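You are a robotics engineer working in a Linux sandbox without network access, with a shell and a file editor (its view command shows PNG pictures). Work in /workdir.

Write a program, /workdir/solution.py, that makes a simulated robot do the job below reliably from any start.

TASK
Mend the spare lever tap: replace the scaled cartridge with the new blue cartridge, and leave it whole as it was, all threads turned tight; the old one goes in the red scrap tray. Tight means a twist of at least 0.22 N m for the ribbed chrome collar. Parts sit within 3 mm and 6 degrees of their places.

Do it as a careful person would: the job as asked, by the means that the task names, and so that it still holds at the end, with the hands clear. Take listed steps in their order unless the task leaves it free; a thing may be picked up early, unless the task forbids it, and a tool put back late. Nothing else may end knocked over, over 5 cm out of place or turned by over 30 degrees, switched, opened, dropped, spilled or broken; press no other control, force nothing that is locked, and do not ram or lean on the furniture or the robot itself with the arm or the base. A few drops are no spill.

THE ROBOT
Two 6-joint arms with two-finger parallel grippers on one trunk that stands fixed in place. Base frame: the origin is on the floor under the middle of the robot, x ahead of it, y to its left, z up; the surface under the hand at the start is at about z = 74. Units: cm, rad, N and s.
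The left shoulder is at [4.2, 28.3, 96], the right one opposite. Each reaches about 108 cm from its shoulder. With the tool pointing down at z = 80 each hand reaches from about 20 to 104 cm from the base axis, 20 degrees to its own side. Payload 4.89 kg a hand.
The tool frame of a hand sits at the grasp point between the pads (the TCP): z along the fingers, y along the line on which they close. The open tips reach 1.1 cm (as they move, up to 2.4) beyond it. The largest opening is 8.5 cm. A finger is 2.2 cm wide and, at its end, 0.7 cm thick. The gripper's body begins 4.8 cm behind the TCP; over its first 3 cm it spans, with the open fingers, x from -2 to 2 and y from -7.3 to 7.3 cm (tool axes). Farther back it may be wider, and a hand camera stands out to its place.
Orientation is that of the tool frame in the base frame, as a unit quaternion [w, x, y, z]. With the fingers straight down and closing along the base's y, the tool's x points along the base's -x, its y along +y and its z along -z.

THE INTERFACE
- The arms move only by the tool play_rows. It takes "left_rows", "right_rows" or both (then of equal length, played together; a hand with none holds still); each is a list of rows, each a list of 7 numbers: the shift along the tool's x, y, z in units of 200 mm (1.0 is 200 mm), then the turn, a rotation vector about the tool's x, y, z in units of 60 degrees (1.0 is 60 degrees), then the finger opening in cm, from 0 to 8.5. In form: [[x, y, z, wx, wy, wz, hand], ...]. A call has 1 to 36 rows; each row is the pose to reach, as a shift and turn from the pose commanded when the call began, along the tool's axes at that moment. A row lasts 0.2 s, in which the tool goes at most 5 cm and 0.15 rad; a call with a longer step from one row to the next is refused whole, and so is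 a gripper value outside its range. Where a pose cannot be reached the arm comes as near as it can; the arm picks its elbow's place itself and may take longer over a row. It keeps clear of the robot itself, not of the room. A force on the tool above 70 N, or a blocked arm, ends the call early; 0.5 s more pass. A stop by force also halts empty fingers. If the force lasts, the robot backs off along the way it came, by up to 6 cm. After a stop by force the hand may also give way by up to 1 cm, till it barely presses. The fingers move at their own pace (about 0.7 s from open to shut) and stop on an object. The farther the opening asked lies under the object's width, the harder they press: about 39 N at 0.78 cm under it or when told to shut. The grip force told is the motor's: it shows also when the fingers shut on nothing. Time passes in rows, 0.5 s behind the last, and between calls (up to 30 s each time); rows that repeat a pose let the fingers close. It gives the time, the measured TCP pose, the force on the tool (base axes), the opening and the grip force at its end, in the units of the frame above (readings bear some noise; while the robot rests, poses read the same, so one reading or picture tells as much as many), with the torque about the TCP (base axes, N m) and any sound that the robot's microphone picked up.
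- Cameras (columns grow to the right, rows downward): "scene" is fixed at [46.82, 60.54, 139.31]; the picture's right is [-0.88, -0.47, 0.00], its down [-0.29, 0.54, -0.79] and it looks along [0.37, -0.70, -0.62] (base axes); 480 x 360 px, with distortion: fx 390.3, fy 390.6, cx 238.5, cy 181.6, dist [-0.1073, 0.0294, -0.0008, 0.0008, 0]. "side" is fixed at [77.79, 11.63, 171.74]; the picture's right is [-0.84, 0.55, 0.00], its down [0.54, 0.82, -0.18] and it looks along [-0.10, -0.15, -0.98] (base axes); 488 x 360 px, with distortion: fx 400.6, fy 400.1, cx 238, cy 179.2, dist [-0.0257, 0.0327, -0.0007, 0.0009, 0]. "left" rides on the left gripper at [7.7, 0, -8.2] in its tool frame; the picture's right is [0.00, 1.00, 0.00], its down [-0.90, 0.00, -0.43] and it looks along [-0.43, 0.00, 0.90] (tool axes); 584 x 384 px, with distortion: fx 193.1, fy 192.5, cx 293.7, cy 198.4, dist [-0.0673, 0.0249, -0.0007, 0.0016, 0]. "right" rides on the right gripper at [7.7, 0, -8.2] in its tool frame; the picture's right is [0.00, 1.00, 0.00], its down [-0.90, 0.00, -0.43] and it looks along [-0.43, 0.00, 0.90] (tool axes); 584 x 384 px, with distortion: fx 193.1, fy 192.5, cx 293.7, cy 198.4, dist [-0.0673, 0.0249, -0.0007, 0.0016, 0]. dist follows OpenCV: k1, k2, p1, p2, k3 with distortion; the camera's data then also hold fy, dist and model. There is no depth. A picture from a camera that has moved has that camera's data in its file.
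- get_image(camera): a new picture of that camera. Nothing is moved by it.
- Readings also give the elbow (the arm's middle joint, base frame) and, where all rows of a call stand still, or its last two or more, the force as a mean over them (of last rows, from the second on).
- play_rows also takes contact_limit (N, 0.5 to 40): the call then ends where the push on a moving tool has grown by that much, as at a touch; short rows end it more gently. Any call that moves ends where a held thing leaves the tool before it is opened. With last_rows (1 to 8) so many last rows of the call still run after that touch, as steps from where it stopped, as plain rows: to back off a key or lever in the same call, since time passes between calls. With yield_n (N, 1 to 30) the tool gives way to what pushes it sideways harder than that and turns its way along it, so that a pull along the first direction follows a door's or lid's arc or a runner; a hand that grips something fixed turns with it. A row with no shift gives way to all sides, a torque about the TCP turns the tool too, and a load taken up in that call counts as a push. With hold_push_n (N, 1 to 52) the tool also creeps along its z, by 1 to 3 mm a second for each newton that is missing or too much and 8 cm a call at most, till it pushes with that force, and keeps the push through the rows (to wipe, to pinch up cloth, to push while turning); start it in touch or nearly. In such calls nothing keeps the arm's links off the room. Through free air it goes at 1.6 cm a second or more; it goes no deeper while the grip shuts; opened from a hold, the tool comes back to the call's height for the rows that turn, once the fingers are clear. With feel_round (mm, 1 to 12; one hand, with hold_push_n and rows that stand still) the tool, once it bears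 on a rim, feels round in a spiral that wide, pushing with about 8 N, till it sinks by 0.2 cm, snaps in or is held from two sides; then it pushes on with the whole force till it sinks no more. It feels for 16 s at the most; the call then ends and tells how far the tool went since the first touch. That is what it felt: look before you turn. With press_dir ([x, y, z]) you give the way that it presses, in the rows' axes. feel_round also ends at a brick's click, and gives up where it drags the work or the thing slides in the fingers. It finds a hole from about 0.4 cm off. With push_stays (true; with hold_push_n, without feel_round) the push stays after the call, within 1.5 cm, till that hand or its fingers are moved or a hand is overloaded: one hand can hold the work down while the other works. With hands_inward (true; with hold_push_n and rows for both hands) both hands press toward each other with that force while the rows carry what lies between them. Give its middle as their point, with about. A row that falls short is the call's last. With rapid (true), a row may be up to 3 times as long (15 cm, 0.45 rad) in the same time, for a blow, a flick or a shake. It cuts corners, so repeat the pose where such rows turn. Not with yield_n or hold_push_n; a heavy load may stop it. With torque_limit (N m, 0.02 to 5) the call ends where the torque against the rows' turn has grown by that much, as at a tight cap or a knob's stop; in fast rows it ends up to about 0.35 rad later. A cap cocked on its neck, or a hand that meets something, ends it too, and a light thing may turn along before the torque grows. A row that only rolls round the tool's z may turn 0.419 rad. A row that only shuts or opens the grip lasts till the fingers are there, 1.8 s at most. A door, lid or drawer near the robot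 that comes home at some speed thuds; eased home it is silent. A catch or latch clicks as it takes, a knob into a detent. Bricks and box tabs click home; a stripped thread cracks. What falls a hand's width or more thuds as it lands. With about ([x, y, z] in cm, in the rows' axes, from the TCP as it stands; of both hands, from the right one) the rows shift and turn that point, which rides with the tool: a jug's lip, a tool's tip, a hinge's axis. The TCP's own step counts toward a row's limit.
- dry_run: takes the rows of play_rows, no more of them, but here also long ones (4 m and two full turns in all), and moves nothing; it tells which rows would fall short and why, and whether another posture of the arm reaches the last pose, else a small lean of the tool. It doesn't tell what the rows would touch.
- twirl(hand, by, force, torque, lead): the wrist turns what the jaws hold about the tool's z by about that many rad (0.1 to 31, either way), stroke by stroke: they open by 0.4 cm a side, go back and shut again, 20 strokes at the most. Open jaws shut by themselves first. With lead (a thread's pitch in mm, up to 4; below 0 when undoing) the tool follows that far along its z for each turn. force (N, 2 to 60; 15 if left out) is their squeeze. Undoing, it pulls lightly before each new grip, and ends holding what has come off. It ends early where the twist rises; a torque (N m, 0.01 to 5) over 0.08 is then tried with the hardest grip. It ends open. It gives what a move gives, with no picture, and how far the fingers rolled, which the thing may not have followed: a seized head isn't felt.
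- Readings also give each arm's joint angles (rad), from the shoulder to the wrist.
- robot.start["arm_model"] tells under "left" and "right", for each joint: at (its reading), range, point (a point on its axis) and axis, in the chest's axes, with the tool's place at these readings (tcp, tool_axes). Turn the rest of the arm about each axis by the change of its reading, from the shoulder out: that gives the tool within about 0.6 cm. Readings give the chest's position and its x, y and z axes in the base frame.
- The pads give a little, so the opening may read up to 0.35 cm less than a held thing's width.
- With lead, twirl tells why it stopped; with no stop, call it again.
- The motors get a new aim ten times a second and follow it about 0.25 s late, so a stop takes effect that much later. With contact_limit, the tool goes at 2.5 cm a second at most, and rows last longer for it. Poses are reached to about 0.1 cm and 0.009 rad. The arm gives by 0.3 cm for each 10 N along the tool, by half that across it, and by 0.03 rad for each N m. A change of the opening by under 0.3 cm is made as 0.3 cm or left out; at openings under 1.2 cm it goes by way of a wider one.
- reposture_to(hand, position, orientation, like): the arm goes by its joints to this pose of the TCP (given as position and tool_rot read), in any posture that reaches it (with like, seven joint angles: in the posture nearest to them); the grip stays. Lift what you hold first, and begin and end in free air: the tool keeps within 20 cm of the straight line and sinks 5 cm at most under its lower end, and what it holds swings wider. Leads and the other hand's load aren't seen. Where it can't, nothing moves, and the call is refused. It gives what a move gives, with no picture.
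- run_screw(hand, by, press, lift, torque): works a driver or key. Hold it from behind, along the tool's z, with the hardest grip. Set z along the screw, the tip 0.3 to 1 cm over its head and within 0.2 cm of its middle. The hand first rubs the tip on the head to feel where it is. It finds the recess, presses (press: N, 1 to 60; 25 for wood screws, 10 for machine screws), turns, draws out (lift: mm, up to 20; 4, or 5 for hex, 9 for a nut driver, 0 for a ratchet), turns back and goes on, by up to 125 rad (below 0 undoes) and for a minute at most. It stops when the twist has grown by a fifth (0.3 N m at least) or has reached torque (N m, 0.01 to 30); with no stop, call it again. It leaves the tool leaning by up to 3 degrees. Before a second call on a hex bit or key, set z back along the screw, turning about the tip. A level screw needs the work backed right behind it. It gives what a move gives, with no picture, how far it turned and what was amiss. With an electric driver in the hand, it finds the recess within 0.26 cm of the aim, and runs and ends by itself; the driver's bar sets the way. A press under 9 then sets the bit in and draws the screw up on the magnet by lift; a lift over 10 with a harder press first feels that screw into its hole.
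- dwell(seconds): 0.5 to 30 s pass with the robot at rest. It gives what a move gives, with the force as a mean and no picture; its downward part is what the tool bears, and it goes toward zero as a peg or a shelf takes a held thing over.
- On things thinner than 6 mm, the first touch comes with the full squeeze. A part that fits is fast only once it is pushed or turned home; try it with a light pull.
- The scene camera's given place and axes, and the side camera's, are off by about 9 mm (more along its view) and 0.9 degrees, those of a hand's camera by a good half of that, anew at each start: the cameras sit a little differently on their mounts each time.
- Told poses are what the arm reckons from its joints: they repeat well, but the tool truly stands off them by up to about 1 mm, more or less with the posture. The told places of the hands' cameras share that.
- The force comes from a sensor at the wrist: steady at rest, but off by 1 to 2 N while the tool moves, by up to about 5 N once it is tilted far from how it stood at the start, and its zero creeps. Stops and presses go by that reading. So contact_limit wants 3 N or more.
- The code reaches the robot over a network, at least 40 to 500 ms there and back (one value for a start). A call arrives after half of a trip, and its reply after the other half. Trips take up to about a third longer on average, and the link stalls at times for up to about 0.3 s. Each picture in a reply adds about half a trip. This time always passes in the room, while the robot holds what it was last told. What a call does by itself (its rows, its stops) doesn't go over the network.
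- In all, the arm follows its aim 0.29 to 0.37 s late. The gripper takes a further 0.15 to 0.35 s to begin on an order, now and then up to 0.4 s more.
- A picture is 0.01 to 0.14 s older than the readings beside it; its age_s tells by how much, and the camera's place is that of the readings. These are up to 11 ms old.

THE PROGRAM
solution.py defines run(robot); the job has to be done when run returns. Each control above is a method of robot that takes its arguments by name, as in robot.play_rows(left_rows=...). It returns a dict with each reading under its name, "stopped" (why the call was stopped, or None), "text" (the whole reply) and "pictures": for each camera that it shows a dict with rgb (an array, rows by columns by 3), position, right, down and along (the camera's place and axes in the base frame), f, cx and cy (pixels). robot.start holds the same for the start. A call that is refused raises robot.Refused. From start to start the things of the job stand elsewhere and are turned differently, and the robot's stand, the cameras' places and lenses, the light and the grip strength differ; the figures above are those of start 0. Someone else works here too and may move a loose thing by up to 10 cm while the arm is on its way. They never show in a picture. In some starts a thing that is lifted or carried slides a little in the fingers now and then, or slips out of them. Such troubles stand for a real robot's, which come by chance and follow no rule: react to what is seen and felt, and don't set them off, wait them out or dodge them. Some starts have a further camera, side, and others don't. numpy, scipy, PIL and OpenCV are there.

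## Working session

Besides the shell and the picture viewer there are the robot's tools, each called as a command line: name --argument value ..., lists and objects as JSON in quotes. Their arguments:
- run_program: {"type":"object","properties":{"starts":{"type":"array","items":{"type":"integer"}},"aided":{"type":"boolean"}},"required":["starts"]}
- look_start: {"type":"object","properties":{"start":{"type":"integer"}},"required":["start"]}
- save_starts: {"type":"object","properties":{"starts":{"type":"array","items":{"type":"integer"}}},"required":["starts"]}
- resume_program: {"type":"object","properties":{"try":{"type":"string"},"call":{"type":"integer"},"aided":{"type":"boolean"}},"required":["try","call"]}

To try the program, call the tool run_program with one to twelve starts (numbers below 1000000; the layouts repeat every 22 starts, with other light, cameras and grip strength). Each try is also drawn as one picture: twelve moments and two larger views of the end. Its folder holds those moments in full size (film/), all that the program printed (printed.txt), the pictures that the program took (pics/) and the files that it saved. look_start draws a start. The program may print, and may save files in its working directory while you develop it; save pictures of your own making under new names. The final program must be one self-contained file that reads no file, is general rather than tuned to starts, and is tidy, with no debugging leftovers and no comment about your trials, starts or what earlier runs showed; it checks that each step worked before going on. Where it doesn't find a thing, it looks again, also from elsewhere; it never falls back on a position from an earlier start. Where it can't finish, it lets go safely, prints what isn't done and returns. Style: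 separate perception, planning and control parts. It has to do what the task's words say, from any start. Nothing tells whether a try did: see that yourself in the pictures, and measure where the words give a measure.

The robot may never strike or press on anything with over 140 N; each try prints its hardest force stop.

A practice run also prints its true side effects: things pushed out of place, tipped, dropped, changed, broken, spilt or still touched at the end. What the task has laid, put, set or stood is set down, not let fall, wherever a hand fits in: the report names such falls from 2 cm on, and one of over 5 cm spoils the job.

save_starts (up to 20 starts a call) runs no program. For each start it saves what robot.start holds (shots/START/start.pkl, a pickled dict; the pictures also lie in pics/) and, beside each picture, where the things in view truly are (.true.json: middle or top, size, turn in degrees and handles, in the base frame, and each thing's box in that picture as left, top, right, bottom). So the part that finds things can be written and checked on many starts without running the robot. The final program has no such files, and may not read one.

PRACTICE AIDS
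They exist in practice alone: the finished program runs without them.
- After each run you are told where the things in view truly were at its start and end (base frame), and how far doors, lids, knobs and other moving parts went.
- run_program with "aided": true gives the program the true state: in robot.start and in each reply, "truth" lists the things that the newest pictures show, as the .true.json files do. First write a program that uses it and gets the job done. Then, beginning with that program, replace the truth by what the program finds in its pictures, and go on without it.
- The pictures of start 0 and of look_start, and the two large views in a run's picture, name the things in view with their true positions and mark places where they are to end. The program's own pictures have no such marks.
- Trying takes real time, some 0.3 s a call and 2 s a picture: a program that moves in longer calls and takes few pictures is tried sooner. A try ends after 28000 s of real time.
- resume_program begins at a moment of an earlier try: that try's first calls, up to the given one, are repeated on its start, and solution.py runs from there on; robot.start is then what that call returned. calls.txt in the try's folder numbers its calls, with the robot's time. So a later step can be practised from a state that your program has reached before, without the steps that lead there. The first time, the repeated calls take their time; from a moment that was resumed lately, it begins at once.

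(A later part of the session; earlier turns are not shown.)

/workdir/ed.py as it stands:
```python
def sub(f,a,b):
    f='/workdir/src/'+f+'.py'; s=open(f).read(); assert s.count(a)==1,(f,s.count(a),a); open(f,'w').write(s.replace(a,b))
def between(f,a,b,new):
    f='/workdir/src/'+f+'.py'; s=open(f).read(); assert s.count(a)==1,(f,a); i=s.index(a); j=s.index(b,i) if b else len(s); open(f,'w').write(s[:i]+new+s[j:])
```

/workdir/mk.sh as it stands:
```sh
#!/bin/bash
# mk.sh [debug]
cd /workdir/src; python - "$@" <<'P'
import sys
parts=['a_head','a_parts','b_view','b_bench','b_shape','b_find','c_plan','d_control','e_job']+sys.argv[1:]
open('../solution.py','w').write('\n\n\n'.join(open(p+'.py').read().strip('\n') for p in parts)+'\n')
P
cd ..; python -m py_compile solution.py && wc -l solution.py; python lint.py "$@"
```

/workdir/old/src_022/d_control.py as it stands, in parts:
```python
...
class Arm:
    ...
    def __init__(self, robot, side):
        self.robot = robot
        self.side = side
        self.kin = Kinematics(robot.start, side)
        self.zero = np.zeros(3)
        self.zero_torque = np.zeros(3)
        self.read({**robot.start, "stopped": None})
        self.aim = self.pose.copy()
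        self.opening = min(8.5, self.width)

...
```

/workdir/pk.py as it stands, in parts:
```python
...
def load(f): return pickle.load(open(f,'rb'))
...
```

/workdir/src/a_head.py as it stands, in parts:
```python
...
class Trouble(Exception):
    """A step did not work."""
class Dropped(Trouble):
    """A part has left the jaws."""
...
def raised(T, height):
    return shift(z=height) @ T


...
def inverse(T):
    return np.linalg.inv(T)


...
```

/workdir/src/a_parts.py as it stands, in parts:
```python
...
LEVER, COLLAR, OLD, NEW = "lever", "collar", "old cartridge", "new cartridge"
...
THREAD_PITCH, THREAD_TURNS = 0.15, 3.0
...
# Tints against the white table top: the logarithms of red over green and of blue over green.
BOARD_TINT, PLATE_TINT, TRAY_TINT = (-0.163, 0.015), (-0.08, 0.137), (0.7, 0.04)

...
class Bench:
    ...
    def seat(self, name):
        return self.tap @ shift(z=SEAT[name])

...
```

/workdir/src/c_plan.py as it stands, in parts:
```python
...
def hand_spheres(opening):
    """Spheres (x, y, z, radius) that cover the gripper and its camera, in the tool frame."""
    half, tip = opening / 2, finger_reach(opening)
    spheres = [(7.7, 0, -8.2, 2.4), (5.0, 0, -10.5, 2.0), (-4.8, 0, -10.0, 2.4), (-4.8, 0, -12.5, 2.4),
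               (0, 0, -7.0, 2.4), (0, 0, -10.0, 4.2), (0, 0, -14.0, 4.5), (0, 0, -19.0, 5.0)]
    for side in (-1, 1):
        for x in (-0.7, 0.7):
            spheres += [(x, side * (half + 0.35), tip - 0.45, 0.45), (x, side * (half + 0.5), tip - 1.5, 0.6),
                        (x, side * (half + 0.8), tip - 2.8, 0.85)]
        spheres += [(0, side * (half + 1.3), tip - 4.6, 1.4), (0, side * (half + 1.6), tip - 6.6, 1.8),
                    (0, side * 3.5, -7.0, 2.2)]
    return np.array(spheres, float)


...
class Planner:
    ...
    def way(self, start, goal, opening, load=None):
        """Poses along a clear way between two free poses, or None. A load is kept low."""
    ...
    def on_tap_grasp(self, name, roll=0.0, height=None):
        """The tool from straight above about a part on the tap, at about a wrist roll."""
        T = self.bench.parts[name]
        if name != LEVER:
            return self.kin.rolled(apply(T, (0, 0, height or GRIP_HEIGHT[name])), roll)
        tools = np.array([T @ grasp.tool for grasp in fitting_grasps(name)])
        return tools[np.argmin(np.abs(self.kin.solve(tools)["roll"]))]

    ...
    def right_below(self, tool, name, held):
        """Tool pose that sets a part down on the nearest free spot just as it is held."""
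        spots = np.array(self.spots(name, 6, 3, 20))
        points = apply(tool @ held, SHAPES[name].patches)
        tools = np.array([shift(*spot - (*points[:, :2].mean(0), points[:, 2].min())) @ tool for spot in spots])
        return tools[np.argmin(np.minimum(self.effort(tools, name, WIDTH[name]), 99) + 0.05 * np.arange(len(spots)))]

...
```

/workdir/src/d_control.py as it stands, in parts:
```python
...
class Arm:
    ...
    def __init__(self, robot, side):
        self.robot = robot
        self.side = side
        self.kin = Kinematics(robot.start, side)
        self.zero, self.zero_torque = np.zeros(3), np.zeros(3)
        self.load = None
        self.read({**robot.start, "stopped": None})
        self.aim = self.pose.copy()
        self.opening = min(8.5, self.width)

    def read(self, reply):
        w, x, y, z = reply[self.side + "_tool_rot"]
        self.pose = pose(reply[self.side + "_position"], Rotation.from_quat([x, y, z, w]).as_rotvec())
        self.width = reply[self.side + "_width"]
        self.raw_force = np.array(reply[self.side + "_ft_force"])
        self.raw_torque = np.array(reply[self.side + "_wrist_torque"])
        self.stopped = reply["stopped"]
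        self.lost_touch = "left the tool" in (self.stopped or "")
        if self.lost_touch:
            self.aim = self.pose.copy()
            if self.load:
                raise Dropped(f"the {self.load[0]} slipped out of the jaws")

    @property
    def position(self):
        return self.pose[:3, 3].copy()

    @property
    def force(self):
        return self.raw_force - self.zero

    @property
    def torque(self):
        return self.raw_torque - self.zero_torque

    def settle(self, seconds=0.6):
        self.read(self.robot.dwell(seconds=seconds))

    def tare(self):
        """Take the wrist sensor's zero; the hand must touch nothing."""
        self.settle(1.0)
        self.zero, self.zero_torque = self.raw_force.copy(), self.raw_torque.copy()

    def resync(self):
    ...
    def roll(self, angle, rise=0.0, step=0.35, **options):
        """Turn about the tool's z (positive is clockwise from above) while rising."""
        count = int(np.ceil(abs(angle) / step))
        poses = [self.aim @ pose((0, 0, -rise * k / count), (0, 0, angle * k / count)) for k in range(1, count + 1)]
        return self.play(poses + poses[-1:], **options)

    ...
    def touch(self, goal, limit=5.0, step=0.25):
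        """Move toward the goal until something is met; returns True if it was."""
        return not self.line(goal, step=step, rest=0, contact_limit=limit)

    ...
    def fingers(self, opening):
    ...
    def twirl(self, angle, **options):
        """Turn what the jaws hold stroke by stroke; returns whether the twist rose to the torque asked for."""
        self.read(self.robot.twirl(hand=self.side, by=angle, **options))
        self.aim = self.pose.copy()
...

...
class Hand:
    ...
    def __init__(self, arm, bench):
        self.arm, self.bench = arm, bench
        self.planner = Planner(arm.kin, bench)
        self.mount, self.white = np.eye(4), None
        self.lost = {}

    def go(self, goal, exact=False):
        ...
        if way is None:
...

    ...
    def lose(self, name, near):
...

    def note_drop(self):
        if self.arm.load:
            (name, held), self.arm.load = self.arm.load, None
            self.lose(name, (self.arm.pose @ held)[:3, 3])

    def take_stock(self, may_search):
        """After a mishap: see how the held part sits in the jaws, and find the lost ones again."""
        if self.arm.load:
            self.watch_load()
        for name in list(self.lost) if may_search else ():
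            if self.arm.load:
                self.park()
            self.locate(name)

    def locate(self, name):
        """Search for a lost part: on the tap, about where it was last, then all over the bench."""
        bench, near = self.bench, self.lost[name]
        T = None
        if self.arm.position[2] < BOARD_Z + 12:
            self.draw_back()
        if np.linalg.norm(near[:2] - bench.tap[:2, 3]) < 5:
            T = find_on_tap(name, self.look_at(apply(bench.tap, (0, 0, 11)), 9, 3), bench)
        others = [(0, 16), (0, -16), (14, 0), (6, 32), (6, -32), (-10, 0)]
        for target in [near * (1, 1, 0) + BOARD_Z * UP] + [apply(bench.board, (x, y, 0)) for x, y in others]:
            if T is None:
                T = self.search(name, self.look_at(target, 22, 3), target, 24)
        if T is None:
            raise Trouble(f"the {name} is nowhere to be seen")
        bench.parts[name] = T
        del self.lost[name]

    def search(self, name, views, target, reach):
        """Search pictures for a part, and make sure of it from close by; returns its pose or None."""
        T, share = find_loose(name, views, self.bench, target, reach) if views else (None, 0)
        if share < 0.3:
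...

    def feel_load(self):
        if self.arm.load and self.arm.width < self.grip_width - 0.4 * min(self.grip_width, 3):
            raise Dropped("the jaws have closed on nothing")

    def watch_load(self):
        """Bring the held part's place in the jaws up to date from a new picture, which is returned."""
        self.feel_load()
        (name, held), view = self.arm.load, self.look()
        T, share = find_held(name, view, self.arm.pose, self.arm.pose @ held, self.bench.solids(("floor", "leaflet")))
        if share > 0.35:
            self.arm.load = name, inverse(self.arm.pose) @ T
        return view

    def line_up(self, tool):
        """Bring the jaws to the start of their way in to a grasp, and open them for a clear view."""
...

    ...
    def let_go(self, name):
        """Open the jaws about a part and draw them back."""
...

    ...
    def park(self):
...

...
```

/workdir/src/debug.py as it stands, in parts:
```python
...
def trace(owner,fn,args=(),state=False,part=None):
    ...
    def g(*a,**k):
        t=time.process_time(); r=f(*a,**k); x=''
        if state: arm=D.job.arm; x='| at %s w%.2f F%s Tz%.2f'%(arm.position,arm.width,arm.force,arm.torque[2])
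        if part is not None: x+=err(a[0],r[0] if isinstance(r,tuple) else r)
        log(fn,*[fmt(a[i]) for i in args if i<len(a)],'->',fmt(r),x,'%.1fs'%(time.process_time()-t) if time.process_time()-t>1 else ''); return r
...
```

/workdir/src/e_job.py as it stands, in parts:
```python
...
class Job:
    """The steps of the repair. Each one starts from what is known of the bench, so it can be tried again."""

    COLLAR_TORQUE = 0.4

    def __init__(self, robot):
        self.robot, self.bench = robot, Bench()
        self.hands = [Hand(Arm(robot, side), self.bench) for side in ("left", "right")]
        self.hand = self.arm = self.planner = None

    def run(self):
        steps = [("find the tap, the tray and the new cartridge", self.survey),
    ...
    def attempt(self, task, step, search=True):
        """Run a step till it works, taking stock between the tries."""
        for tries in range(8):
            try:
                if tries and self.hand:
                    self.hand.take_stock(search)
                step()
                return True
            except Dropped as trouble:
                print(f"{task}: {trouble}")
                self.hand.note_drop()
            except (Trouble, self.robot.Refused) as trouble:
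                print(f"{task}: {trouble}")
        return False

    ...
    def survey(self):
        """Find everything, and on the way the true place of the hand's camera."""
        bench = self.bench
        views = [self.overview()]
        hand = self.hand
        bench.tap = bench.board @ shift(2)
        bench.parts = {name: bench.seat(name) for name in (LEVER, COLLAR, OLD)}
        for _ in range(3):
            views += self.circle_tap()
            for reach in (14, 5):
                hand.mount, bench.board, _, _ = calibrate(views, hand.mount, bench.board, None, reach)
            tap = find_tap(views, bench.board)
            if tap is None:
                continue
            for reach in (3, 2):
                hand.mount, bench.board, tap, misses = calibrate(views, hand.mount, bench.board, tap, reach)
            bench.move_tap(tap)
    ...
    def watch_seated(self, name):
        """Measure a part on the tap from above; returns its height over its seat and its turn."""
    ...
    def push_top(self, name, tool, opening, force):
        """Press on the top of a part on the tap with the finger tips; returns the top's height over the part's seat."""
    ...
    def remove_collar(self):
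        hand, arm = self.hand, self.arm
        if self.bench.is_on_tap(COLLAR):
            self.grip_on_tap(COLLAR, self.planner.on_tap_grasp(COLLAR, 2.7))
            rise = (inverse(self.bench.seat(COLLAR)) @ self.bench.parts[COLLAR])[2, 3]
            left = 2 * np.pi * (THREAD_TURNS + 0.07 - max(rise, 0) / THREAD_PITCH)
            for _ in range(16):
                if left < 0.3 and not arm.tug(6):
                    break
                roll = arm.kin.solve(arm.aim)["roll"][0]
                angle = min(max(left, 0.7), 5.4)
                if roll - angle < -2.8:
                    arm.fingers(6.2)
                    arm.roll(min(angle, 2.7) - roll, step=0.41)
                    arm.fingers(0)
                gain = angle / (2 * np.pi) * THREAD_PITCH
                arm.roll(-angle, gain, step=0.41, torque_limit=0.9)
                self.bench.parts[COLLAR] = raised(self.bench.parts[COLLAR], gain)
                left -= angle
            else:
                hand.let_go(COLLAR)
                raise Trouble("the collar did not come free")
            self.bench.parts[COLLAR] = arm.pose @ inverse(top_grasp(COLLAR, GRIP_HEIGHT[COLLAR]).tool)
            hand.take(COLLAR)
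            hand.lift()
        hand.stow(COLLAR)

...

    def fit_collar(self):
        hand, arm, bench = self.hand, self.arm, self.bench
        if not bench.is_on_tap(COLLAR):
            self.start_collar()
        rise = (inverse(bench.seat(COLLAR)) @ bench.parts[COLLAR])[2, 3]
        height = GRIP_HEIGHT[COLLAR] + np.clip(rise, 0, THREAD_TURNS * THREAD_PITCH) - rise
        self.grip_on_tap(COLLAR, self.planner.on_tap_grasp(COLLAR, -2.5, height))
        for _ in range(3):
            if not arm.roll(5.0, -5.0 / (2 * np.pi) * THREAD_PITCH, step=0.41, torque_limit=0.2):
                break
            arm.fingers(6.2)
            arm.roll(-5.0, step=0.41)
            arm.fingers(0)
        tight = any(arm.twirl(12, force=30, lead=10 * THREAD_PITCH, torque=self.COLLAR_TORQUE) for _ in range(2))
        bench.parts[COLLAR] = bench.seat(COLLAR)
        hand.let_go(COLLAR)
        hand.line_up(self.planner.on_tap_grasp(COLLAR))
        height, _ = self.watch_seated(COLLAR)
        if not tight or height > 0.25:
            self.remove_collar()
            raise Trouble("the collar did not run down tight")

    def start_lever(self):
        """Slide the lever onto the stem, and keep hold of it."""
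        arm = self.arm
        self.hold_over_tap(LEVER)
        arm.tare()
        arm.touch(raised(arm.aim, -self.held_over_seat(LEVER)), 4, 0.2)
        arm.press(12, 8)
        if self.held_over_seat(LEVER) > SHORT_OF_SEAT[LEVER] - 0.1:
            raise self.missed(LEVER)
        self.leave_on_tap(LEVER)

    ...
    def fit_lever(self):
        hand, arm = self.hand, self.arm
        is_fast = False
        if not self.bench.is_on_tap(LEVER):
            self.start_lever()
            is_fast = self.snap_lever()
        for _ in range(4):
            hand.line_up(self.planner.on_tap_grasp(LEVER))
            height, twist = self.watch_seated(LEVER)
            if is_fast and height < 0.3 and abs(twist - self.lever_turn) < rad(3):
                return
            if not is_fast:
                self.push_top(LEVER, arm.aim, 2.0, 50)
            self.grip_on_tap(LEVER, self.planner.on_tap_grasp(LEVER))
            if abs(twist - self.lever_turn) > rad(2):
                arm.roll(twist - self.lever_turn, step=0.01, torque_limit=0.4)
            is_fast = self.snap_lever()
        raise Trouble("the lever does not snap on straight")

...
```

```bash
cd /workdir && cat src/exloose.py; ls runs | tail -15; ls runs/024*; cat runs/024*/printed.txt | head -80; cat lg.sh; cat ed.py; cat lint.py
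```

```text
def run(robot):
    np.set_printoptions(suppress=True,precision=2)
    r=robot.dwell(seconds=0.6); print(r['text'][:900])
    def yaw():
        p=robot.get_image(camera='right'); return [(t['yaw'],t['centre']) for t in p['truth'] if 'collar' in t['name']]
    print(yaw())
    for k in range(30):
        s=-0.03 if k<20 else -0.15
        r=robot.play_rows(right_rows=[[0,0,0,0,0,s/2/rad(60),0],[0,0,0,0,0,s/rad(60),0],[0,0,0,0,0,s/rad(60),0]])
        print(k,r['right_wrist_torque'],r['right_width'],r['right_gripper_force'],r['right_joint angles'][-1],yaw(),[l for l in r['text'].split('\n') if 'heard' in l])
022_start6
022_start9
023_start22
023_start23
023_start24
023_start25
023_start26
023_start27
023_start28
023_start29
023_start31
023_start32
023_start33
023_start36
024_start28
calls.txt
film
film.png
pics
printed.txt
solution.py
time: 771.1
left_position: [44.99, 45.03, 111.96]
left_tool_rot: [-0.001, 0.0, 1.0, 0.0]
left_ft_force: [-0.5, -0.2, -0.4]
left_mean force: [-0.54, -0.06, -0.27]
left_wrist_torque: [0.02, -0.07, -0.02]
left_width: 8.51
left_gripper_force: 0.1
left_joint angles: [-0.428, -0.297, 0.0, 1.88, 1.581, 1.571, -0.428]
left_elbow: [-5.0, 36.2, 136.6]
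right_position: [86.51, -4.02, 85.45]
right_tool_rot: [0.001, 0.935, 0.355, -0.001]
right_ft_force: [1.5, -0.6, -0.2]
right_mean force: [0.05, -0.2, 0.47]
right_wrist_torque: [0.23, 0.17, -0.24]
right_width: 5.0
right_gripper_force: 51.3
right_joint angles: [0.29, 1.162, 0.0, 0.489, 1.649, 1.573, 2.705]
right_elbow: [43.2, -30.19, 112.91]
chest position: [-0.01, -0.01, 96.01]
chest axes: [[1.0, 0.0, 0.0], [0.0, 1.0, 0.0], [0.0, 0.0, 1.0]]
[(-103.0, [86.5, -4.0, 84.1])]
0 [0.04, 0.01, -0.73] 5.0 51.1 2.695 [(-102.0, [86.5, -4.0, 84.1])] []
1 [0.17, 0.21, -0.74] 5.0 51.8 2.669 [(-102.0, [86.5, -4.0, 84.1])] []
2 [0.03, 0.0, -0.7] 5.03 51.3 2.632 [(-102.0, [86.5, -4.0, 84.1])] []
3 [0.08, 0.06, -0.56] 5.03 52.0 2.595 [(-101.0, [86.5, -4.0, 84.1])] []
4 [0.02, 0.06, -0.49] 5.03 51.8 2.566 [(-101.0, [86.5, -4.0, 84.1])] []
5 [0.1, 0.06, -0.5] 5.03 51.4 2.539 [(-101.0, [86.5, -4.0, 84.1])] []
6 [0.06, 0.13, -0.43] 5.03 52.3 2.505 [(-101.0, [86.5, -4.0, 84.1])] []
7 [-0.09, -0.1, -0.28] 5.0 51.6 2.473 [(-100.0, [86.5, -4.0, 84.1])] []
8 [-0.03, -0.15, -0.24] 5.0 50.5 2.438 [(-100.0, [86.5, -4.0, 84.1])] []
9 [0.05, 0.04, -0.16] 4.96 49.0 2.405 [(-100.0, [86.5, -4.0, 84.1])] []
10 [0.01, 0.1, 0.09] 4.92 48.0 2.372 [(-100.0, [86.5, -4.0, 84.1])] []
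11 [-0.2, -0.36, -0.09] 4.92 45.8 2.337 [(-100.0, [86.5, -4.0, 84.1])] []
12 [0.1, 0.07, -0.43] 4.88 45.2 2.325 [(-100.0, [86.5, -4.0, 84.1])] []
13 [0.04, 0.02, -0.7] 4.88 45.7 2.3 [(-100.0, [86.5, -4.0, 84.1])] []
14 [-0.07, 0.14, -0.87] 4.88 45.5 2.278 [(-100.0, [86.5, -4.0, 84.1])] []
15 [-0.03, 0.26, -1.11] 4.88 45.4 2.257 [(-99.0, [86.5, -4.0, 84.1])] []
16 [0.03, 0.28, -1.05] 4.92 47.1 2.222 [(-98.0, [86.5, -4.0, 84.1])] []
17 [0.0, 0.24, -0.98] 4.96 48.6 2.19 [(-98.0, [86.5, -4.0, 84.1])] []
18 [0.0, 0.25, -1.01] 4.96 48.9 2.168 [(-97.0, [86.5, -4.0, 84.1])] []
19 [0.02, -0.07, -0.83] 5.0 50.6 2.126 [(-97.0, [86.5, -4.0, 84.1])] []
20 [0.07, 0.15, -0.52] 5.03 51.9 1.963 [(-97.0, [86.5, -4.0, 84.1])] []
21 [0.02, -0.08, -0.11] 4.96 48.7 1.803 [(-96.0, [86.5, -4.0, 84.1])] []
22 [0.06, -0.04, -1.1] 4.88 45.7 1.686 [(-96.0, [86.5, -4.0, 84.1])] []
23 [0.12, -0.43, -0.55] 4.88 46.7 1.518 [(-87.0, [86.5, -4.0, 84.1])] []
24 [0.03, 0.05, -0.11] 4.88 45.7 1.356 [(-78.0, [86.5, -4.0, 84.1])] []
25 [-0.04, -0.12, 0.01] 4.88 46.1 1.204 [(-69.0, [86.5, -4.0, 84.1])] []
26 [0.0, 0.17, -0.02] 4.88 45.9 1.049 [(-60.0, [86.5, -4.0, 84.1])] []
27 [0.23, 0.17, -0.03] 4.88 45.8 0.902 [(-52.0, [86.5, -4.0, 84.1])] []
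28 [0.43, 0.05, -0.03] 4.88 45.7 0.749 [(-43.0, [86.5, -4.0, 84.1])] []
29 [-0.43, -0.03, 0.06] 4.88 46.4 0.602 [(-34.0, [86.5, -4.0, 84.1])] []
#!/bin/bash
# lg.sh run start [from-pattern] [n]
cut -c1-170 runs/$1_start$2/log.txt | grep -v " look \|follow_tap\|held_over_seat\|let_go" | sed -n "/${3:-=====}/,\$p" | head -${4:-40}
def sub(f,a,b):
    f='/workdir/src/'+f+'.py'; s=open(f).read(); assert s.count(a)==1,(f,s.count(a),a); open(f,'w').write(s.replace(a,b))
def between(f,a,b,new):
    f='/workdir/src/'+f+'.py'; s=open(f).read(); assert s.count(a)==1,(f,a); i=s.index(a); j=s.index(b,i) if b else len(s); open(f,'w').write(s[:i]+new+s[j:])
import dis,builtins,types,ast,sys
src=open('/workdir/solution.py').read(); code=compile(src,'solution.py','exec')
g={}; exec(code,g)
used=set()
def walk(c):
    for i in dis.get_instructions(c):
        if i.opname in('LOAD_GLOBAL','LOAD_NAME'):
            used.add(i.argval)
            if i.opname=='LOAD_GLOBAL' and i.argval not in g and not hasattr(builtins,i.argval): print('UNDEFINED',i.argval,c.co_name,i.positions.lineno)
    for k in c.co_consts:
        if isinstance(k,types.CodeType): walk(k)
walk(code)
tree=ast.parse(src)
attrs={n.attr for n in ast.walk(tree) if isinstance(n,ast.Attribute) and isinstance(n.ctx,ast.Load)}
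stored={n.attr for n in ast.walk(tree) if isinstance(n,ast.Attribute) and isinstance(n.ctx,ast.Store)}
for n in g:
    if not n.startswith('__') and n not in used and n!='run': print('unused global',n)
members={}
for c in tree.body:
    if isinstance(c,ast.ClassDef):
        m={f.name for f in c.body if isinstance(f,ast.FunctionDef)}|{x.id for f in c.body if isinstance(f,ast.Assign) for t in f.targets for x in ast.walk(t) if isinstance(x,ast.Name)}
        m|={n.attr for n in ast.walk(c) if isinstance(n,ast.Attribute) and isinstance(n.ctx,ast.Store) and isinstance(n.value,ast.Name) and n.value.id=='self'}
        members[c.name]=m
        for x in m:
            if x not in attrs and not x.startswith('__'): print('unused member',c.name,x)
own={'arm':'Arm','hand':'Hand','bench':'Bench','planner':'Planner','kin':'Kinematics','view':'View','shape':'Shape'}
for c in tree.body:
    for n in ast.walk(c):
        if isinstance(n,ast.Attribute):
            v=n.value; k=v.id if isinstance(v,ast.Name) else v.attr if isinstance(v,ast.Attribute) else None
            cls=c.name if k=='self' and isinstance(c,ast.ClassDef) else own.get(k)
            if cls in members and n.attr not in members[cls]: print('NO MEMBER',cls,n.attr,n.lineno)
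for f in ast.walk(tree):
    if isinstance(f,ast.FunctionDef):
        st={n.id for n in ast.walk(f) if isinstance(n,ast.Name) and isinstance(n.ctx,ast.Store)}|{a.arg for a in f.args.args}
        ld={n.id for n in ast.walk(f) if isinstance(n,ast.Name) and isinstance(n.ctx,ast.Load)}
        for x in st-ld-{'_','self'}: print('unused local',f.name,x)
if len(sys.argv)<2:
  for i,l in enumerate(src.split('\n'),1):
    if len(l)>120: print('long',i,len(l))
```

```bash
cd /workdir && for s in 22 25 28; do echo "== $s"; grep -n -A12 "===== screw the collar" runs/023_start$s/log.txt | tail -3;  grep -B3 -A3 "twirl" runs/023_start$s/log.txt; done; grep -n twirl runs/023_start22/calls.txt runs/023_start25/calls.txt | cut -c1-250
```

```text
== 22
113-[170 312s] look 29
114-[170 312s] find_held collar -> ([76.74  1.19 89.  ] y175.6 t0.3, 0.617) ERR [0.14 0.1  0.  ] tilt 0 yaw -165.0 
115-[170 312s] follow_tap -> [76.67  1.1  75.1 ] y-179.9 t0.0  
[184 345s] grip collar -> None | at [76.53  1.01 85.61] w4.89 F[-3.5 -2.5  0.8] Tz0.02 
[201 401s]     fingers rolled: 3.124
[201 401s]     stopped: the twist at the wrist rose to the torque asked for
[201 401s] twirl 12 -> True | at [76.57  1.   85.26] w7.41 F[-0.2  0.3  0.2] Tz0.01 
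[203 405s] let_go collar -> None | at [76.57  0.99 89.78] w8.32 F[-0.1  0.1 -0.6] Tz0.00 
[206 407s] look 31
[206 407s] fit_seated collar -> ([76.69  1.11 82.67] y-180.0 t1.3, 0.492) ERR [ 0.12  0.11 -0.03] tilt 0 yaw -180.0 
== 25
113-[161 313s] look 29
114-[161 313s] find_held collar -> ([86.59  5.8  89.06] y-174.7 t0.5, 0.642) ERR [-0.   -0.1   0.06] tilt 1 yaw -168.0 
115-[161 313s] follow_tap -> [86.57  5.83 75.1 ] y-179.9 t0.0  
[179 351s] grip collar -> None | at [86.63  5.81 85.58] w5.04 F[ 0.1 -0.1 -0.1] Tz0.00 
[195 406s]     fingers rolled: 2.88
[195 406s]     stopped: the twist at the wrist rose to the torque asked for
[195 406s] twirl 12 -> True | at [86.59  5.96 85.18] w7.28 F[-0.5 -0.3 -0.6] Tz-0.01 
[197 410s] let_go collar -> None | at [86.56  5.93 89.68] w8.27 F[-0.6 -0.2 -0.5] Tz-0.01 
[200 413s] look 31
[200 413s] fit_seated collar -> ([86.58  5.85 82.75] y-179.7 t0.5, 0.565) ERR [ 0.08 -0.04  0.05] tilt 0 yaw -198.0 
== 28
258-[413 930s] look 67
259-[413 930s] fit_seated collar -> ([86.51 -4.05 82.75] y-179.8 t0.3, 0.446) ERR [ 0.01 -0.04  0.05] tilt 0 yaw -176.0 
260-[413 930s] follow_tap -> [86.51 -4.04 75.1 ] y-179.9 t0.0  
[297 690s] grip collar -> None | at [86.49 -4.   85.54] w5.00 F[ 0.1  0.1 -0.5] Tz0.01 
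[313 747s]     fingers rolled: 2.915
[313 747s]     stopped: the twist at the wrist rose to the torque asked for
[313 747s] twirl 12 -> True | at [86.55 -3.99 85.13] w7.22 F[ 0.1  0.2 -0.6] Tz0.02 
[315 750s] let_go collar -> None | at [86.55 -3.97 89.65] w8.29 F[-0.1  0.1 -0.6] Tz0.00 
[318 754s] look 64
[318 754s] fit_seated collar -> ([86.48 -4.01 83.03] y179.9 t0.7, 0.406) ERR [-0.01  0.    0.33] tilt 0 yaw -193.0 
--
[407 908s]     stopped: stopped in row 4 (right hand): the torque grew by the amount asked; the commanded pose is 
[408 921s]     fingers rolled: 0.157
[408 921s]     stopped: the twist at the wrist rose to the torque asked for
[408 921s] twirl 12 -> True | at [86.49 -3.95 85.56] w7.29 F[-0.3 -0.8  0.1] Tz-0.01 
[410 925s] let_go collar -> None | at [86.48 -3.93 90.04] w8.29 F[ 0.1 -0.5  0. ] Tz-0.03 
[413 930s] look 67
[413 930s] fit_seated collar -> ([86.51 -4.05 82.75] y-179.8 t0.3, 0.446) ERR [ 0.01 -0.04  0.05] tilt 0 yaw -176.0 
runs/023_start22/calls.txt:201:201 401.2 s twirl
runs/023_start25/calls.txt:195:195 406.4 s twirl
```

```bash
cd /workdir && for d in runs/023_* runs/022_*; do echo "$d $(grep -m1 -o 'collar.*yaw.*' $d/log.txt | head -1 | sed 's/.*ERR//') | $(grep 'fit_seated collar' $d/log.txt | tail -1 | sed 's/.*ERR//') | $(grep 'fingers rolled' $d/log.txt | tr '\n' ' ')"; done; ls runs/023_start22 | grep -v pkl; python - <<'P'
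import pickle,glob
for s in (22,23,24,25,26,27,28,29,31,32,33,36):
    fs=sorted(glob.glob(f'/workdir/runs/023_start{s}/*.pkl'))
    a=pickle.load(open(fs[3],'rb'))['truth']; b=pickle.load(open(fs[-1],'rb'))['truth']
    k='ribbed chrome collar'
    print(s,a.get(k),b.get(k))
P
```

```text
runs/023_start22  [0.06 0.12 0.02] tilt 1 yaw -154.0  |  [ 0.12  0.11 -0.03] tilt 0 yaw -180.0  | [201 401s]     fingers rolled: 3.124 
runs/023_start23  [-0.06 -0.05 -0.03] tilt 0 yaw -159.0  |  [-0.02 -0.07  0.11] tilt 0 yaw -208.0  | [266 641s]     fingers rolled: 3.246 
runs/023_start24  [0.12 0.07 0.05] tilt 0 yaw -159.0  |  [0.06 0.09 0.08] tilt 0 yaw -193.0  | [233 458s]     fingers rolled: 2.81 
runs/023_start25  [ 0.05 -0.07 -0.  ] tilt 0 yaw -159.0  |  [ 0.08 -0.04  0.05] tilt 0 yaw -198.0  | [195 406s]     fingers rolled: 2.88 
runs/023_start26  [-0.01 -0.    0.08] tilt 1 yaw -157.0  |  [ 0.   -0.03  0.06] tilt 0 yaw -205.0  | [223 444s]     fingers rolled: 2.793 
runs/023_start27  [ 0.06 -0.06  0.04] tilt 0 yaw -155.0  |  [ 0.01 -0.1   0.12] tilt 0 yaw -201.0  | [229 481s]     fingers rolled: 2.793 
runs/023_start28  [-0.03  0.04 -0.06] tilt 0 yaw -157.0  |  [ 0.01 -0.04  0.05] tilt 0 yaw -176.0  | [313 747s]     fingers rolled: 2.915 [408 921s]     fingers rolled: 0.157 
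runs/023_start29  [-0.05  0.18 -0.02] tilt 0 yaw -155.0  |  [-0.01  0.19  0.07] tilt 0 yaw -140.0  | [293 597s]     fingers rolled: 3.176 
runs/023_start31  [ 0.01 -0.02  0.04] tilt 0 yaw -156.0  |  [-0.03  0.01  0.23] tilt 0 yaw -142.0  | [243 528s]     fingers rolled: 2.897 
runs/023_start32  [-0.01 -0.22 -0.06] tilt 0 yaw -154.0  |  [-0.08 -0.16  0.02] tilt 0 yaw -200.0  | [225 456s]     fingers rolled: 2.88 
runs/023_start33  [-0.04  0.08  0.02] tilt 0 yaw -155.0  |  [-0.04  0.07  0.08] tilt 0 yaw -165.0  | [209 449s]     fingers rolled: 2.827 
runs/023_start36  [ 0.02 -0.07  0.02] tilt 1 yaw -155.0  |  [ 0.06 -0.09  0.1 ] tilt 0 yaw -172.0  | [197 392s]     fingers rolled: 3.246 
runs/022_start13  [-0.06  0.04  0.08] tilt 1 yaw -156.0  |  [-0.08  0.05  0.13] tilt 0 yaw -194.0  | [198 406s]     fingers rolled: 2.88 
runs/022_start14  [-0.11  0.1   0.04] tilt 1 yaw -159.0  |  | 
runs/022_start15  [0.   0.01 0.11] tilt 0 yaw -155.0  |  [0.07 0.03 0.13] tilt 0 yaw -144.0  | [241 506s]     fingers rolled: 3.246 
runs/022_start16  [ 0.21  0.07 -0.01] tilt 1 yaw 25.0  |  [0.13 0.03 0.16] tilt 0 yaw -84.0  | [193 447s]     fingers rolled: 3.211 
runs/022_start17  [0.01 0.03 0.05] tilt 0 yaw -155.0  |  | 
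runs/022_start18  [-0.   -0.1   0.06] tilt 0 yaw -160.0  |  [ 0.05 -0.1   0.11] tilt 0 yaw -202.0  | [247 489s]     fingers rolled: 3.316 
runs/022_start19  [-0.1   0.04 -0.05] tilt 0 yaw -152.0  |  [-0.07  0.01  0.05] tilt 0 yaw -189.0  | [314 647s]     fingers rolled: 2.758 
runs/022_start20  [ 0.05 -0.02 -0.04] tilt 0 yaw -157.0  |  [0.03 0.   0.01] tilt 0 yaw -222.0  | [224 505s]     fingers rolled: 2.845 
runs/022_start21  [ 0.05 -0.05  0.01] tilt 1 yaw -153.0  |  | 
runs/022_start4  [ 0.08 -0.07 -0.05] tilt 1 yaw -157.0  |  [ 0.03 -0.18  0.13] tilt 0 yaw -194.0  | [207 419s]     fingers rolled: 2.845 
runs/022_start6  [0.01 0.03 0.02] tilt 1 yaw -156.0  |  [0.   0.02 0.12] tilt 0 yaw -167.0  | [284 593s]     fingers rolled: 2.862 
runs/022_start9  |  | 
calls.txt
film
film.png
log.txt
pics
printed.txt
solution.py
22 {'name': 'ribbed chrome collar', 'centre': [76.5, 1.0, 84.1], 'size': [5.0, 5.0, 2.8], 'yaw': -90.0, 'tilt': 0, 'foot_top_z': [82.7, 85.5]} {'name': 'ribbed chrome collar', 'centre': [76.6, 1.0, 84.1], 'size': [5.0, 5.0, 2.8], 'yaw': -90.0, 'tilt': 0, 'foot_top_z': [82.7, 85.5]}
23 {'name': 'ribbed chrome collar', 'centre': [76.5, -9.0, 84.1], 'size': [5.0, 5.0, 2.8], 'yaw': -90.0, 'tilt': 0, 'foot_top_z': [82.7, 85.5]} {'name': 'ribbed chrome collar', 'centre': [76.5, -9.0, 84.1], 'size': [5.0, 5.0, 2.8], 'yaw': -118.0, 'tilt': 0, 'foot_top_z': [82.7, 85.5]}
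24 {'name': 'ribbed chrome collar', 'centre': [81.5, 6.0, 84.1], 'size': [5.0, 5.0, 2.8], 'yaw': -90.0, 'tilt': 0, 'foot_top_z': [82.7, 85.5]} {'name': 'ribbed chrome collar', 'centre': [81.6, 6.0, 84.1], 'size': [5.0, 5.0, 2.8], 'yaw': -103.0, 'tilt': 0, 'foot_top_z': [82.7, 85.5]}
25 {'name': 'ribbed chrome collar', 'centre': [86.5, 6.0, 84.1], 'size': [5.0, 5.0, 2.8], 'yaw': -90.0, 'tilt': 0, 'foot_top_z': [82.7, 85.5]} {'name': 'ribbed chrome collar', 'centre': [86.5, 5.9, 84.1], 'size': [5.0, 5.0, 2.8], 'yaw': -108.0, 'tilt': 0, 'foot_top_z': [82.7, 85.5]}
26 {'name': 'ribbed chrome collar', 'centre': [86.5, -4.0, 84.1], 'size': [5.0, 5.0, 2.8], 'yaw': -90.0, 'tilt': 0, 'foot_top_z': [82.7, 85.5]} {'name': 'ribbed chrome collar', 'centre': [86.5, -4.0, 84.1], 'size': [5.0, 5.0, 2.8], 'yaw': -115.0, 'tilt': 0, 'foot_top_z': [82.7, 85.5]}
27 {'name': 'ribbed chrome collar', 'centre': [76.5, 1.0, 84.1], 'size': [5.0, 5.0, 2.8], 'yaw': -90.0, 'tilt': 0, 'foot_top_z': [82.7, 85.5]} {'name': 'ribbed chrome collar', 'centre': [76.5, 1.0, 84.1], 'size': [5.0, 5.0, 2.8], 'yaw': -111.0, 'tilt': 0, 'foot_top_z': [82.7, 85.5]}
28 {'name': 'ribbed chrome collar', 'centre': [86.5, -4.0, 84.1], 'size': [5.0, 5.0, 2.8], 'yaw': -90.0, 'tilt': 0, 'foot_top_z': [82.7, 85.5]} {'name': 'ribbed chrome collar', 'centre': [86.5, -3.9, 84.1], 'size': [5.0, 5.0, 2.8], 'yaw': -86.0, 'tilt': 0, 'foot_top_z': [82.7, 85.5]}
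29 {'name': 'ribbed chrome collar', 'centre': [86.5, -9.0, 84.1], 'size': [5.0, 5.0, 2.8], 'yaw': -90.0, 'tilt': 0, 'foot_top_z': [82.7, 85.5]} {'name': 'ribbed chrome collar', 'centre': [86.5, -9.0, 84.1], 'size': [5.0, 5.0, 2.8], 'yaw': -50.0, 'tilt': 0, 'foot_top_z': [82.7, 85.5]}
31 {'name': 'ribbed chrome collar', 'centre': [86.5, -4.0, 84.1], 'size': [5.0, 5.0, 2.8], 'yaw': -90.0, 'tilt': 0, 'foot_top_z': [82.7, 85.5]} {'name': 'ribbed chrome collar', 'centre': [86.5, -4.1, 84.1], 'size': [5.0, 5.0, 2.8], 'yaw': -52.0, 'tilt': 0, 'foot_top_z': [82.7, 85.5]}
32 {'name': 'ribbed chrome collar', 'centre': [76.5, 1.0, 84.1], 'size': [5.0, 5.0, 2.8], 'yaw': -90.0, 'tilt': 0, 'foot_top_z': [82.7, 85.5]} {'name': 'ribbed chrome collar', 'centre': [76.5, 0.9, 84.1], 'size': [5.0, 5.0, 2.8], 'yaw': -110.0, 'tilt': 0, 'foot_top_z': [82.7, 85.5]}
33 {'name': 'ribbed chrome collar', 'centre': [81.5, -4.0, 84.1], 'size': [5.0, 5.0, 2.8], 'yaw': -90.0, 'tilt': 0, 'foot_top_z': [82.7, 85.5]} {'name': 'ribbed chrome collar', 'centre': [81.5, -4.0, 84.1], 'size': [5.0, 5.0, 2.8], 'yaw': -75.0, 'tilt': 0, 'foot_top_z': [82.7, 85.5]}
36 {'name': 'ribbed chrome collar', 'centre': [81.5, -9.0, 84.1], 'size': [5.0, 5.0, 2.8], 'yaw': -90.0, 'tilt': 0, 'foot_top_z': [82.7, 85.5]} {'name': 'ribbed chrome collar', 'centre': [81.5, -9.0, 84.1], 'size': [5.0, 5.0, 2.8], 'yaw': -82.0, 'tilt': 0, 'foot_top_z': [82.7, 85.5]}
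```

```bash
cd /workdir && cp -r src old/src_024 && python - <<'P'
from ed import *
# 1. re-caught part
between('d_control','    def note_drop(self):','    def locate(self, name):','''    def take_stock(self, may_search):
        """After a mishap: see what is left in the jaws, and find the lost parts again."""
        arm = self.arm
        if arm.load:
            arm.settle(1.0)
            if arm.width < 0.25:
                (name, held), arm.load = arm.load, None
                self.lose(name, (arm.pose @ held)[:3, 3])
            elif self.has_slipped():
                self.land()
            else:
                self.watch_load()
        for name in list(self.lost) if may_search else ():
            if arm.load:
                self.park()
            self.locate(name)

    def land(self):
        """Set down by feel a part that hangs in the jaws in an unknown way; it then has to be looked for."""
        arm, (name, held) = self.arm, self.arm.load
        arm.load, self.grip_width = (name, inverse(arm.pose) @ raised(arm.pose @ held, -6)), arm.width
        tool = self.planner.right_below(arm.aim, *arm.load)
        self.go(tool)
        arm.tare()
        arm.touch(raised(tool, -8), 3.5, 0.3)
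        self.let_go(name)
        self.lose(name, arm.position)

''')
between('d_control','    def feel_load(self):','    def watch_load(self):','''    def has_slipped(self):
        return self.arm.width < self.grip_width - 0.4 * min(self.grip_width, 3)

    def feel_load(self):
        if self.arm.load and self.has_slipped():
            raise Dropped(f"the jaws have lost their hold on the {self.arm.load[0]}")

''')
sub('d_control','''        self.lost = {}
''','''        self.lost, self.grip_width = {}, 0.0
''')
sub('e_job','''            except Dropped as trouble:
                print(f"{task}: {trouble}")
                self.hand.note_drop()
''','')
# torque reading not needed
sub('d_control','''        self.zero, self.zero_torque = np.zeros(3), np.zeros(3)
''','''        self.zero = np.zeros(3)
''')
sub('d_control','''        self.raw_torque = np.array(reply[self.side + "_wrist_torque"])
''','')
sub('d_control','''    @property
    def torque(self):
        return self.raw_torque - self.zero_torque

''','')
sub('d_control','''        self.zero, self.zero_torque = self.raw_force.copy(), self.raw_torque.copy()
''','''        self.zero = self.raw_force.copy()
''')
sub('debug',''' F%s Tz%.2f'%(arm.position,arm.width,arm.force,arm.torque[2])''',''' F%s'%(arm.position,arm.width,arm.force)''')
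sub('a_parts','BOARD_TINT, PLATE_TINT, TRAY_TINT = (-0.163, 0.015), (-0.08, 0.137), (0.7, 0.04)','BOARD_TINT, PLATE_TINT = (-0.163, 0.015), (-0.08, 0.137)')
# 2. collar
between('e_job','        for _ in range(3):\n            if not arm.roll(5.0,','    def start_lever(self):','''        ran_down = self.spin_collar()
        tight = any(arm.twirl(12, force=30, lead=10 * THREAD_PITCH, torque=self.COLLAR_TORQUE) for _ in range(2))
        bench.parts[COLLAR] = bench.seat(COLLAR)
        hand.let_go(COLLAR)
        hand.line_up(self.planner.on_tap_grasp(COLLAR))
        height, _ = self.watch_seated(COLLAR)
        if not (tight and (ran_down or height < 0.25)):
            self.remove_collar()
            raise Trouble("the collar did not run down tight")
        bench.parts[COLLAR] = bench.seat(COLLAR)

''')
sub('e_job','''    def fit_collar(self):
''','''    def spin_collar(self):
        """Run the gripped collar down most of its thread; returns whether it turned freely all the way."""
        arm, stroke = self.arm, 5.0
        for _ in range(3):
            if not arm.roll(stroke, -stroke / (2 * np.pi) * THREAD_PITCH, step=0.41, torque_limit=0.2):
                return False
            arm.fingers(6.2)
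            arm.roll(-stroke, step=0.41)
            arm.fingers(0)
        return True

    def fit_collar(self):
''')
sub('e_job','COLLAR_TORQUE = 0.4','COLLAR_TORQUE = 0.35')
sub('e_job','for _ in range(16):\n                if left','for _ in range(32):\n                if left')
sub('e_job','step=0.41, torque_limit=0.9)','step=0.41, torque_limit=1.5)')
# 3.
sub('e_job','self.push_top(LEVER, arm.aim, 2.0, 50)','self.push_top(LEVER, arm.aim, 2.0, 46)')
# 4.
sub('c_plan','''                    (0, side * 3.5, -7.0, 2.2)]
''','''                    (0, side * 3.5, -7.0, 2.2)]
        spheres += [(0, side * y, z, 1.2) for y, z in np.linspace((half + 2.0, tip - 4.4), (5.6, -7.8), 3)]
''')
P
./mk.sh; cat mc.py; cat t8.py | head -60
```

```text
2414 solution.py
long 1008 125
long 1048 122
long 1281 121
long 1410 121
long 1514 126
long 1897 122
from t8 import *
import sys
def sample_pose(b,n,rng):
    others=b.solids(('floor',n)); P=SHAPES[n].points[::11]
    for _ in range(4000):
        k=rng.integers(len(RESTS[n])); xy=rng.normal(size=2)*7*(1 if rng.random()<0.7 else 2)
        T=b.tap@pose((*xy,0),(0,0,rng.uniform(-np.pi,np.pi)))@RESTS[n][k]
        mid=apply(T,MIDDLE[n]); T[2,3]+=b.floor(mid)-BOARD_Z
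        if n==LEVER and k:
            piv=pose(apply(T,MIDDLE[n]),(0,0,np.arctan2(T[1,0],T[0,0]))); H=P[P[:,0]>2.3]
            for p in np.arange(0.35,-0.5,-0.02):
                U=moved(T,piv,(0,0,0,0,p,0)); q=apply(U,H)
                if (q[:,2]-b.floor(q)).min()>0: break
            T=U
        q=apply(T,P)
        if (q[:,2]-b.floor(q)).min()<-0.1 or not b.on_board(q,-3).all(): continue
        d=min(s.distance(q).min() for s in others)
        if d<-0.1: continue
        q=q[q[:,2]>b.floor(apply(T,MIDDLE[n]))+0.3]; d=min(s.distance(q).min() for s in others)
        yield k,T,d
def can(p,n):
    b=p.bench; here=spun(n,b.parts[n]); best=np.inf,None
    G=fitting_grasps(n)+turning_grasps(n)
    for w in {g.width for g in G}:
        gs=[g for g in G if g.width==w]
        c=p.effort(here[None]@np.array([g.tool for g in gs])[:,None],n,w,True).min(1)+[g.cost for g in gs]
        if c.min()<best[0]: best=c.min(),gs[c.argmin()]
    return best
if __name__=='__main__':
  rng=np.random.default_rng(int(sys.argv[1])); bad=[]
  for n in (LEVER,COLLAR,NEW):
    print(n,len(turning_grasps(n))); res=[]
    for s in range(0,22,2):
        b,p=mkbench(s+int(sys.argv[1])%2); b.parts.pop(LEVER)
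        if n!=LEVER: b.parts.pop(COLLAR)
        if n==NEW: b.parts.pop(OLD); b.parts.pop(NEW)
        it=sample_pose(b,n,rng)
        for i in range(8):
            for k,T,d in it:
                if i%2==0 or d<0.15: break
            b.parts[n]=T; c,g=can(p,n); res.append((g is not None,g is not None and g.cost>0))
            if g is None: bad.append((s,n,k,T)); print('  none',s,k,apply(inverse(b.tap),apply(T,MIDDLE[n])).round(1),'hd %.0f'%np.degrees(np.arctan2(*(inverse(b.tap)@T)[1::-1,0 if n==LEVER else 2])),'d %.2f'%d,'tapx %.0f'%b.tap[0,3])
            del b.parts[n]
    print(n,'ok %.2f makeshift %.2f'%tuple(np.mean(res,0)))
from lib import *
def mkbench(s):
    st=pickle.load(open(f'shots/{s}/start.pkl','rb')); import json
    tr={t['name']:t for f in glob.glob(f'shots/{s}/pics/*.true.json') for t in (lambda j: j if isinstance(j,list) else j.get('things',j))(json.load(open(f)))}
    c=tr['ribbed chrome collar']; tap=pose((*c['centre'][:2],75.1),(0,0,rad(c['yaw']-90)))
    b=Bench(); b.tap=tap; b.board=tap@shift(-2); b.tray=tap@shift(0,-19); b.ring=tap@shift(2,14.5)
    b.parts={n:b.seat(n) for n in (LEVER,COLLAR,OLD)}; b.parts[NEW]=pose((*tr['new blue cartridge']['centre'][:2],75.2),(0.13,0,0))
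    kin=min((Kinematics(st,k) for k in ('left','right')),key=lambda k:np.linalg.norm(k.shoulder-b.board[:3,3]))
    return b,Planner(kin,b)
def d(T,b): return 'None' if T is None else '%s t%.0f'%(np.round(apply(inverse(b.tap),T[:3,3]),1),np.degrees(tilt_of(T@FLIP)))
if __name__=='__main__':
  for s in (4,7,1):
    b,p=mkbench(s); print('---',s,b.tap[:2,3],p.kin.shoulder[1],'new',d(b.parts[NEW],b)); t=time.time()
    for n in (LEVER,COLLAR):
        g=p.on_tap_grasp(n); held=inverse(g)@b.parts.pop(n); g=raised(g,3 if n==LEVER else p.lift(g,4.9,(n,held))); T=p.parking(n,held,g)
        w=p.way(g,raised(T,1.2),WIDTH[n],(n,held)); print(n,'park',d(T,b),'yaw %.0f'%np.degrees(yaw_of(inverse(b.tap)@T@held)),len(w),[round(x[2,3]-75.1,1) for x in w[::3]],'%.1f'%(time.time()-t))
        b.parts[n]=T@held; print('   parked',p.is_parked(n))
    g=p.old_grasp(); held=inverse(g)@b.parts.pop(OLD); T,c=p.in_tray(held,g); print('old',d(g,b),d(T,b),c,len(p.way(raised(g,3.6),raised(T,3),3.5,(OLD,held))),'%.1f'%(time.time()-t)); b.parts[OLD]=T@held
    for n in (NEW,COLLAR,LEVER):
        g=p.fitting_grasp(n); held=inverse(g)@b.parts.pop(n); T,c=p.over_tap(n,held,g); w=p.way(raised(g,1.2),T,WIDTH[n],(n,held)); print(n,d(g,b),d(T,b),'%.1f'%c,len(w),p.kin.solve([g,T])['roll'],'%.1f'%(time.time()-t)); b.parts[n]=b.seat(n)
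    for n,k in ((NEW,1),(COLLAR,1),(COLLAR,2),(LEVER,1),(LEVER,3)):
        keep=b.parts[n]; b.parts[n]=b.tap@pose((8,-11,0),(0,0,1.0))@RESTS[n][k]
        for i in range(3):
            t=time.time(); m=p.turn_over(n)
            if m is None: print(n,k,'NONE'); break
            T=b.parts.pop(n); held=inverse(m[0])@T; w=p.way(raised(m[0],1.2),raised(m[2],1.2),m[1],(n,held))
            print(n,k,'take',d(m[0],b),m[1],'leave',d(m[2],b),'lean %.0f'%np.degrees(gap(m[2]@held,m[3])[1]),'tilt %.0f'%np.degrees(tilt_of(m[3])),w and len(w),'%.1fs'%(time.time()-t)); b.parts[n]=m[3]
            if p.is_parked(n): break
        b.parts[n]=keep
```

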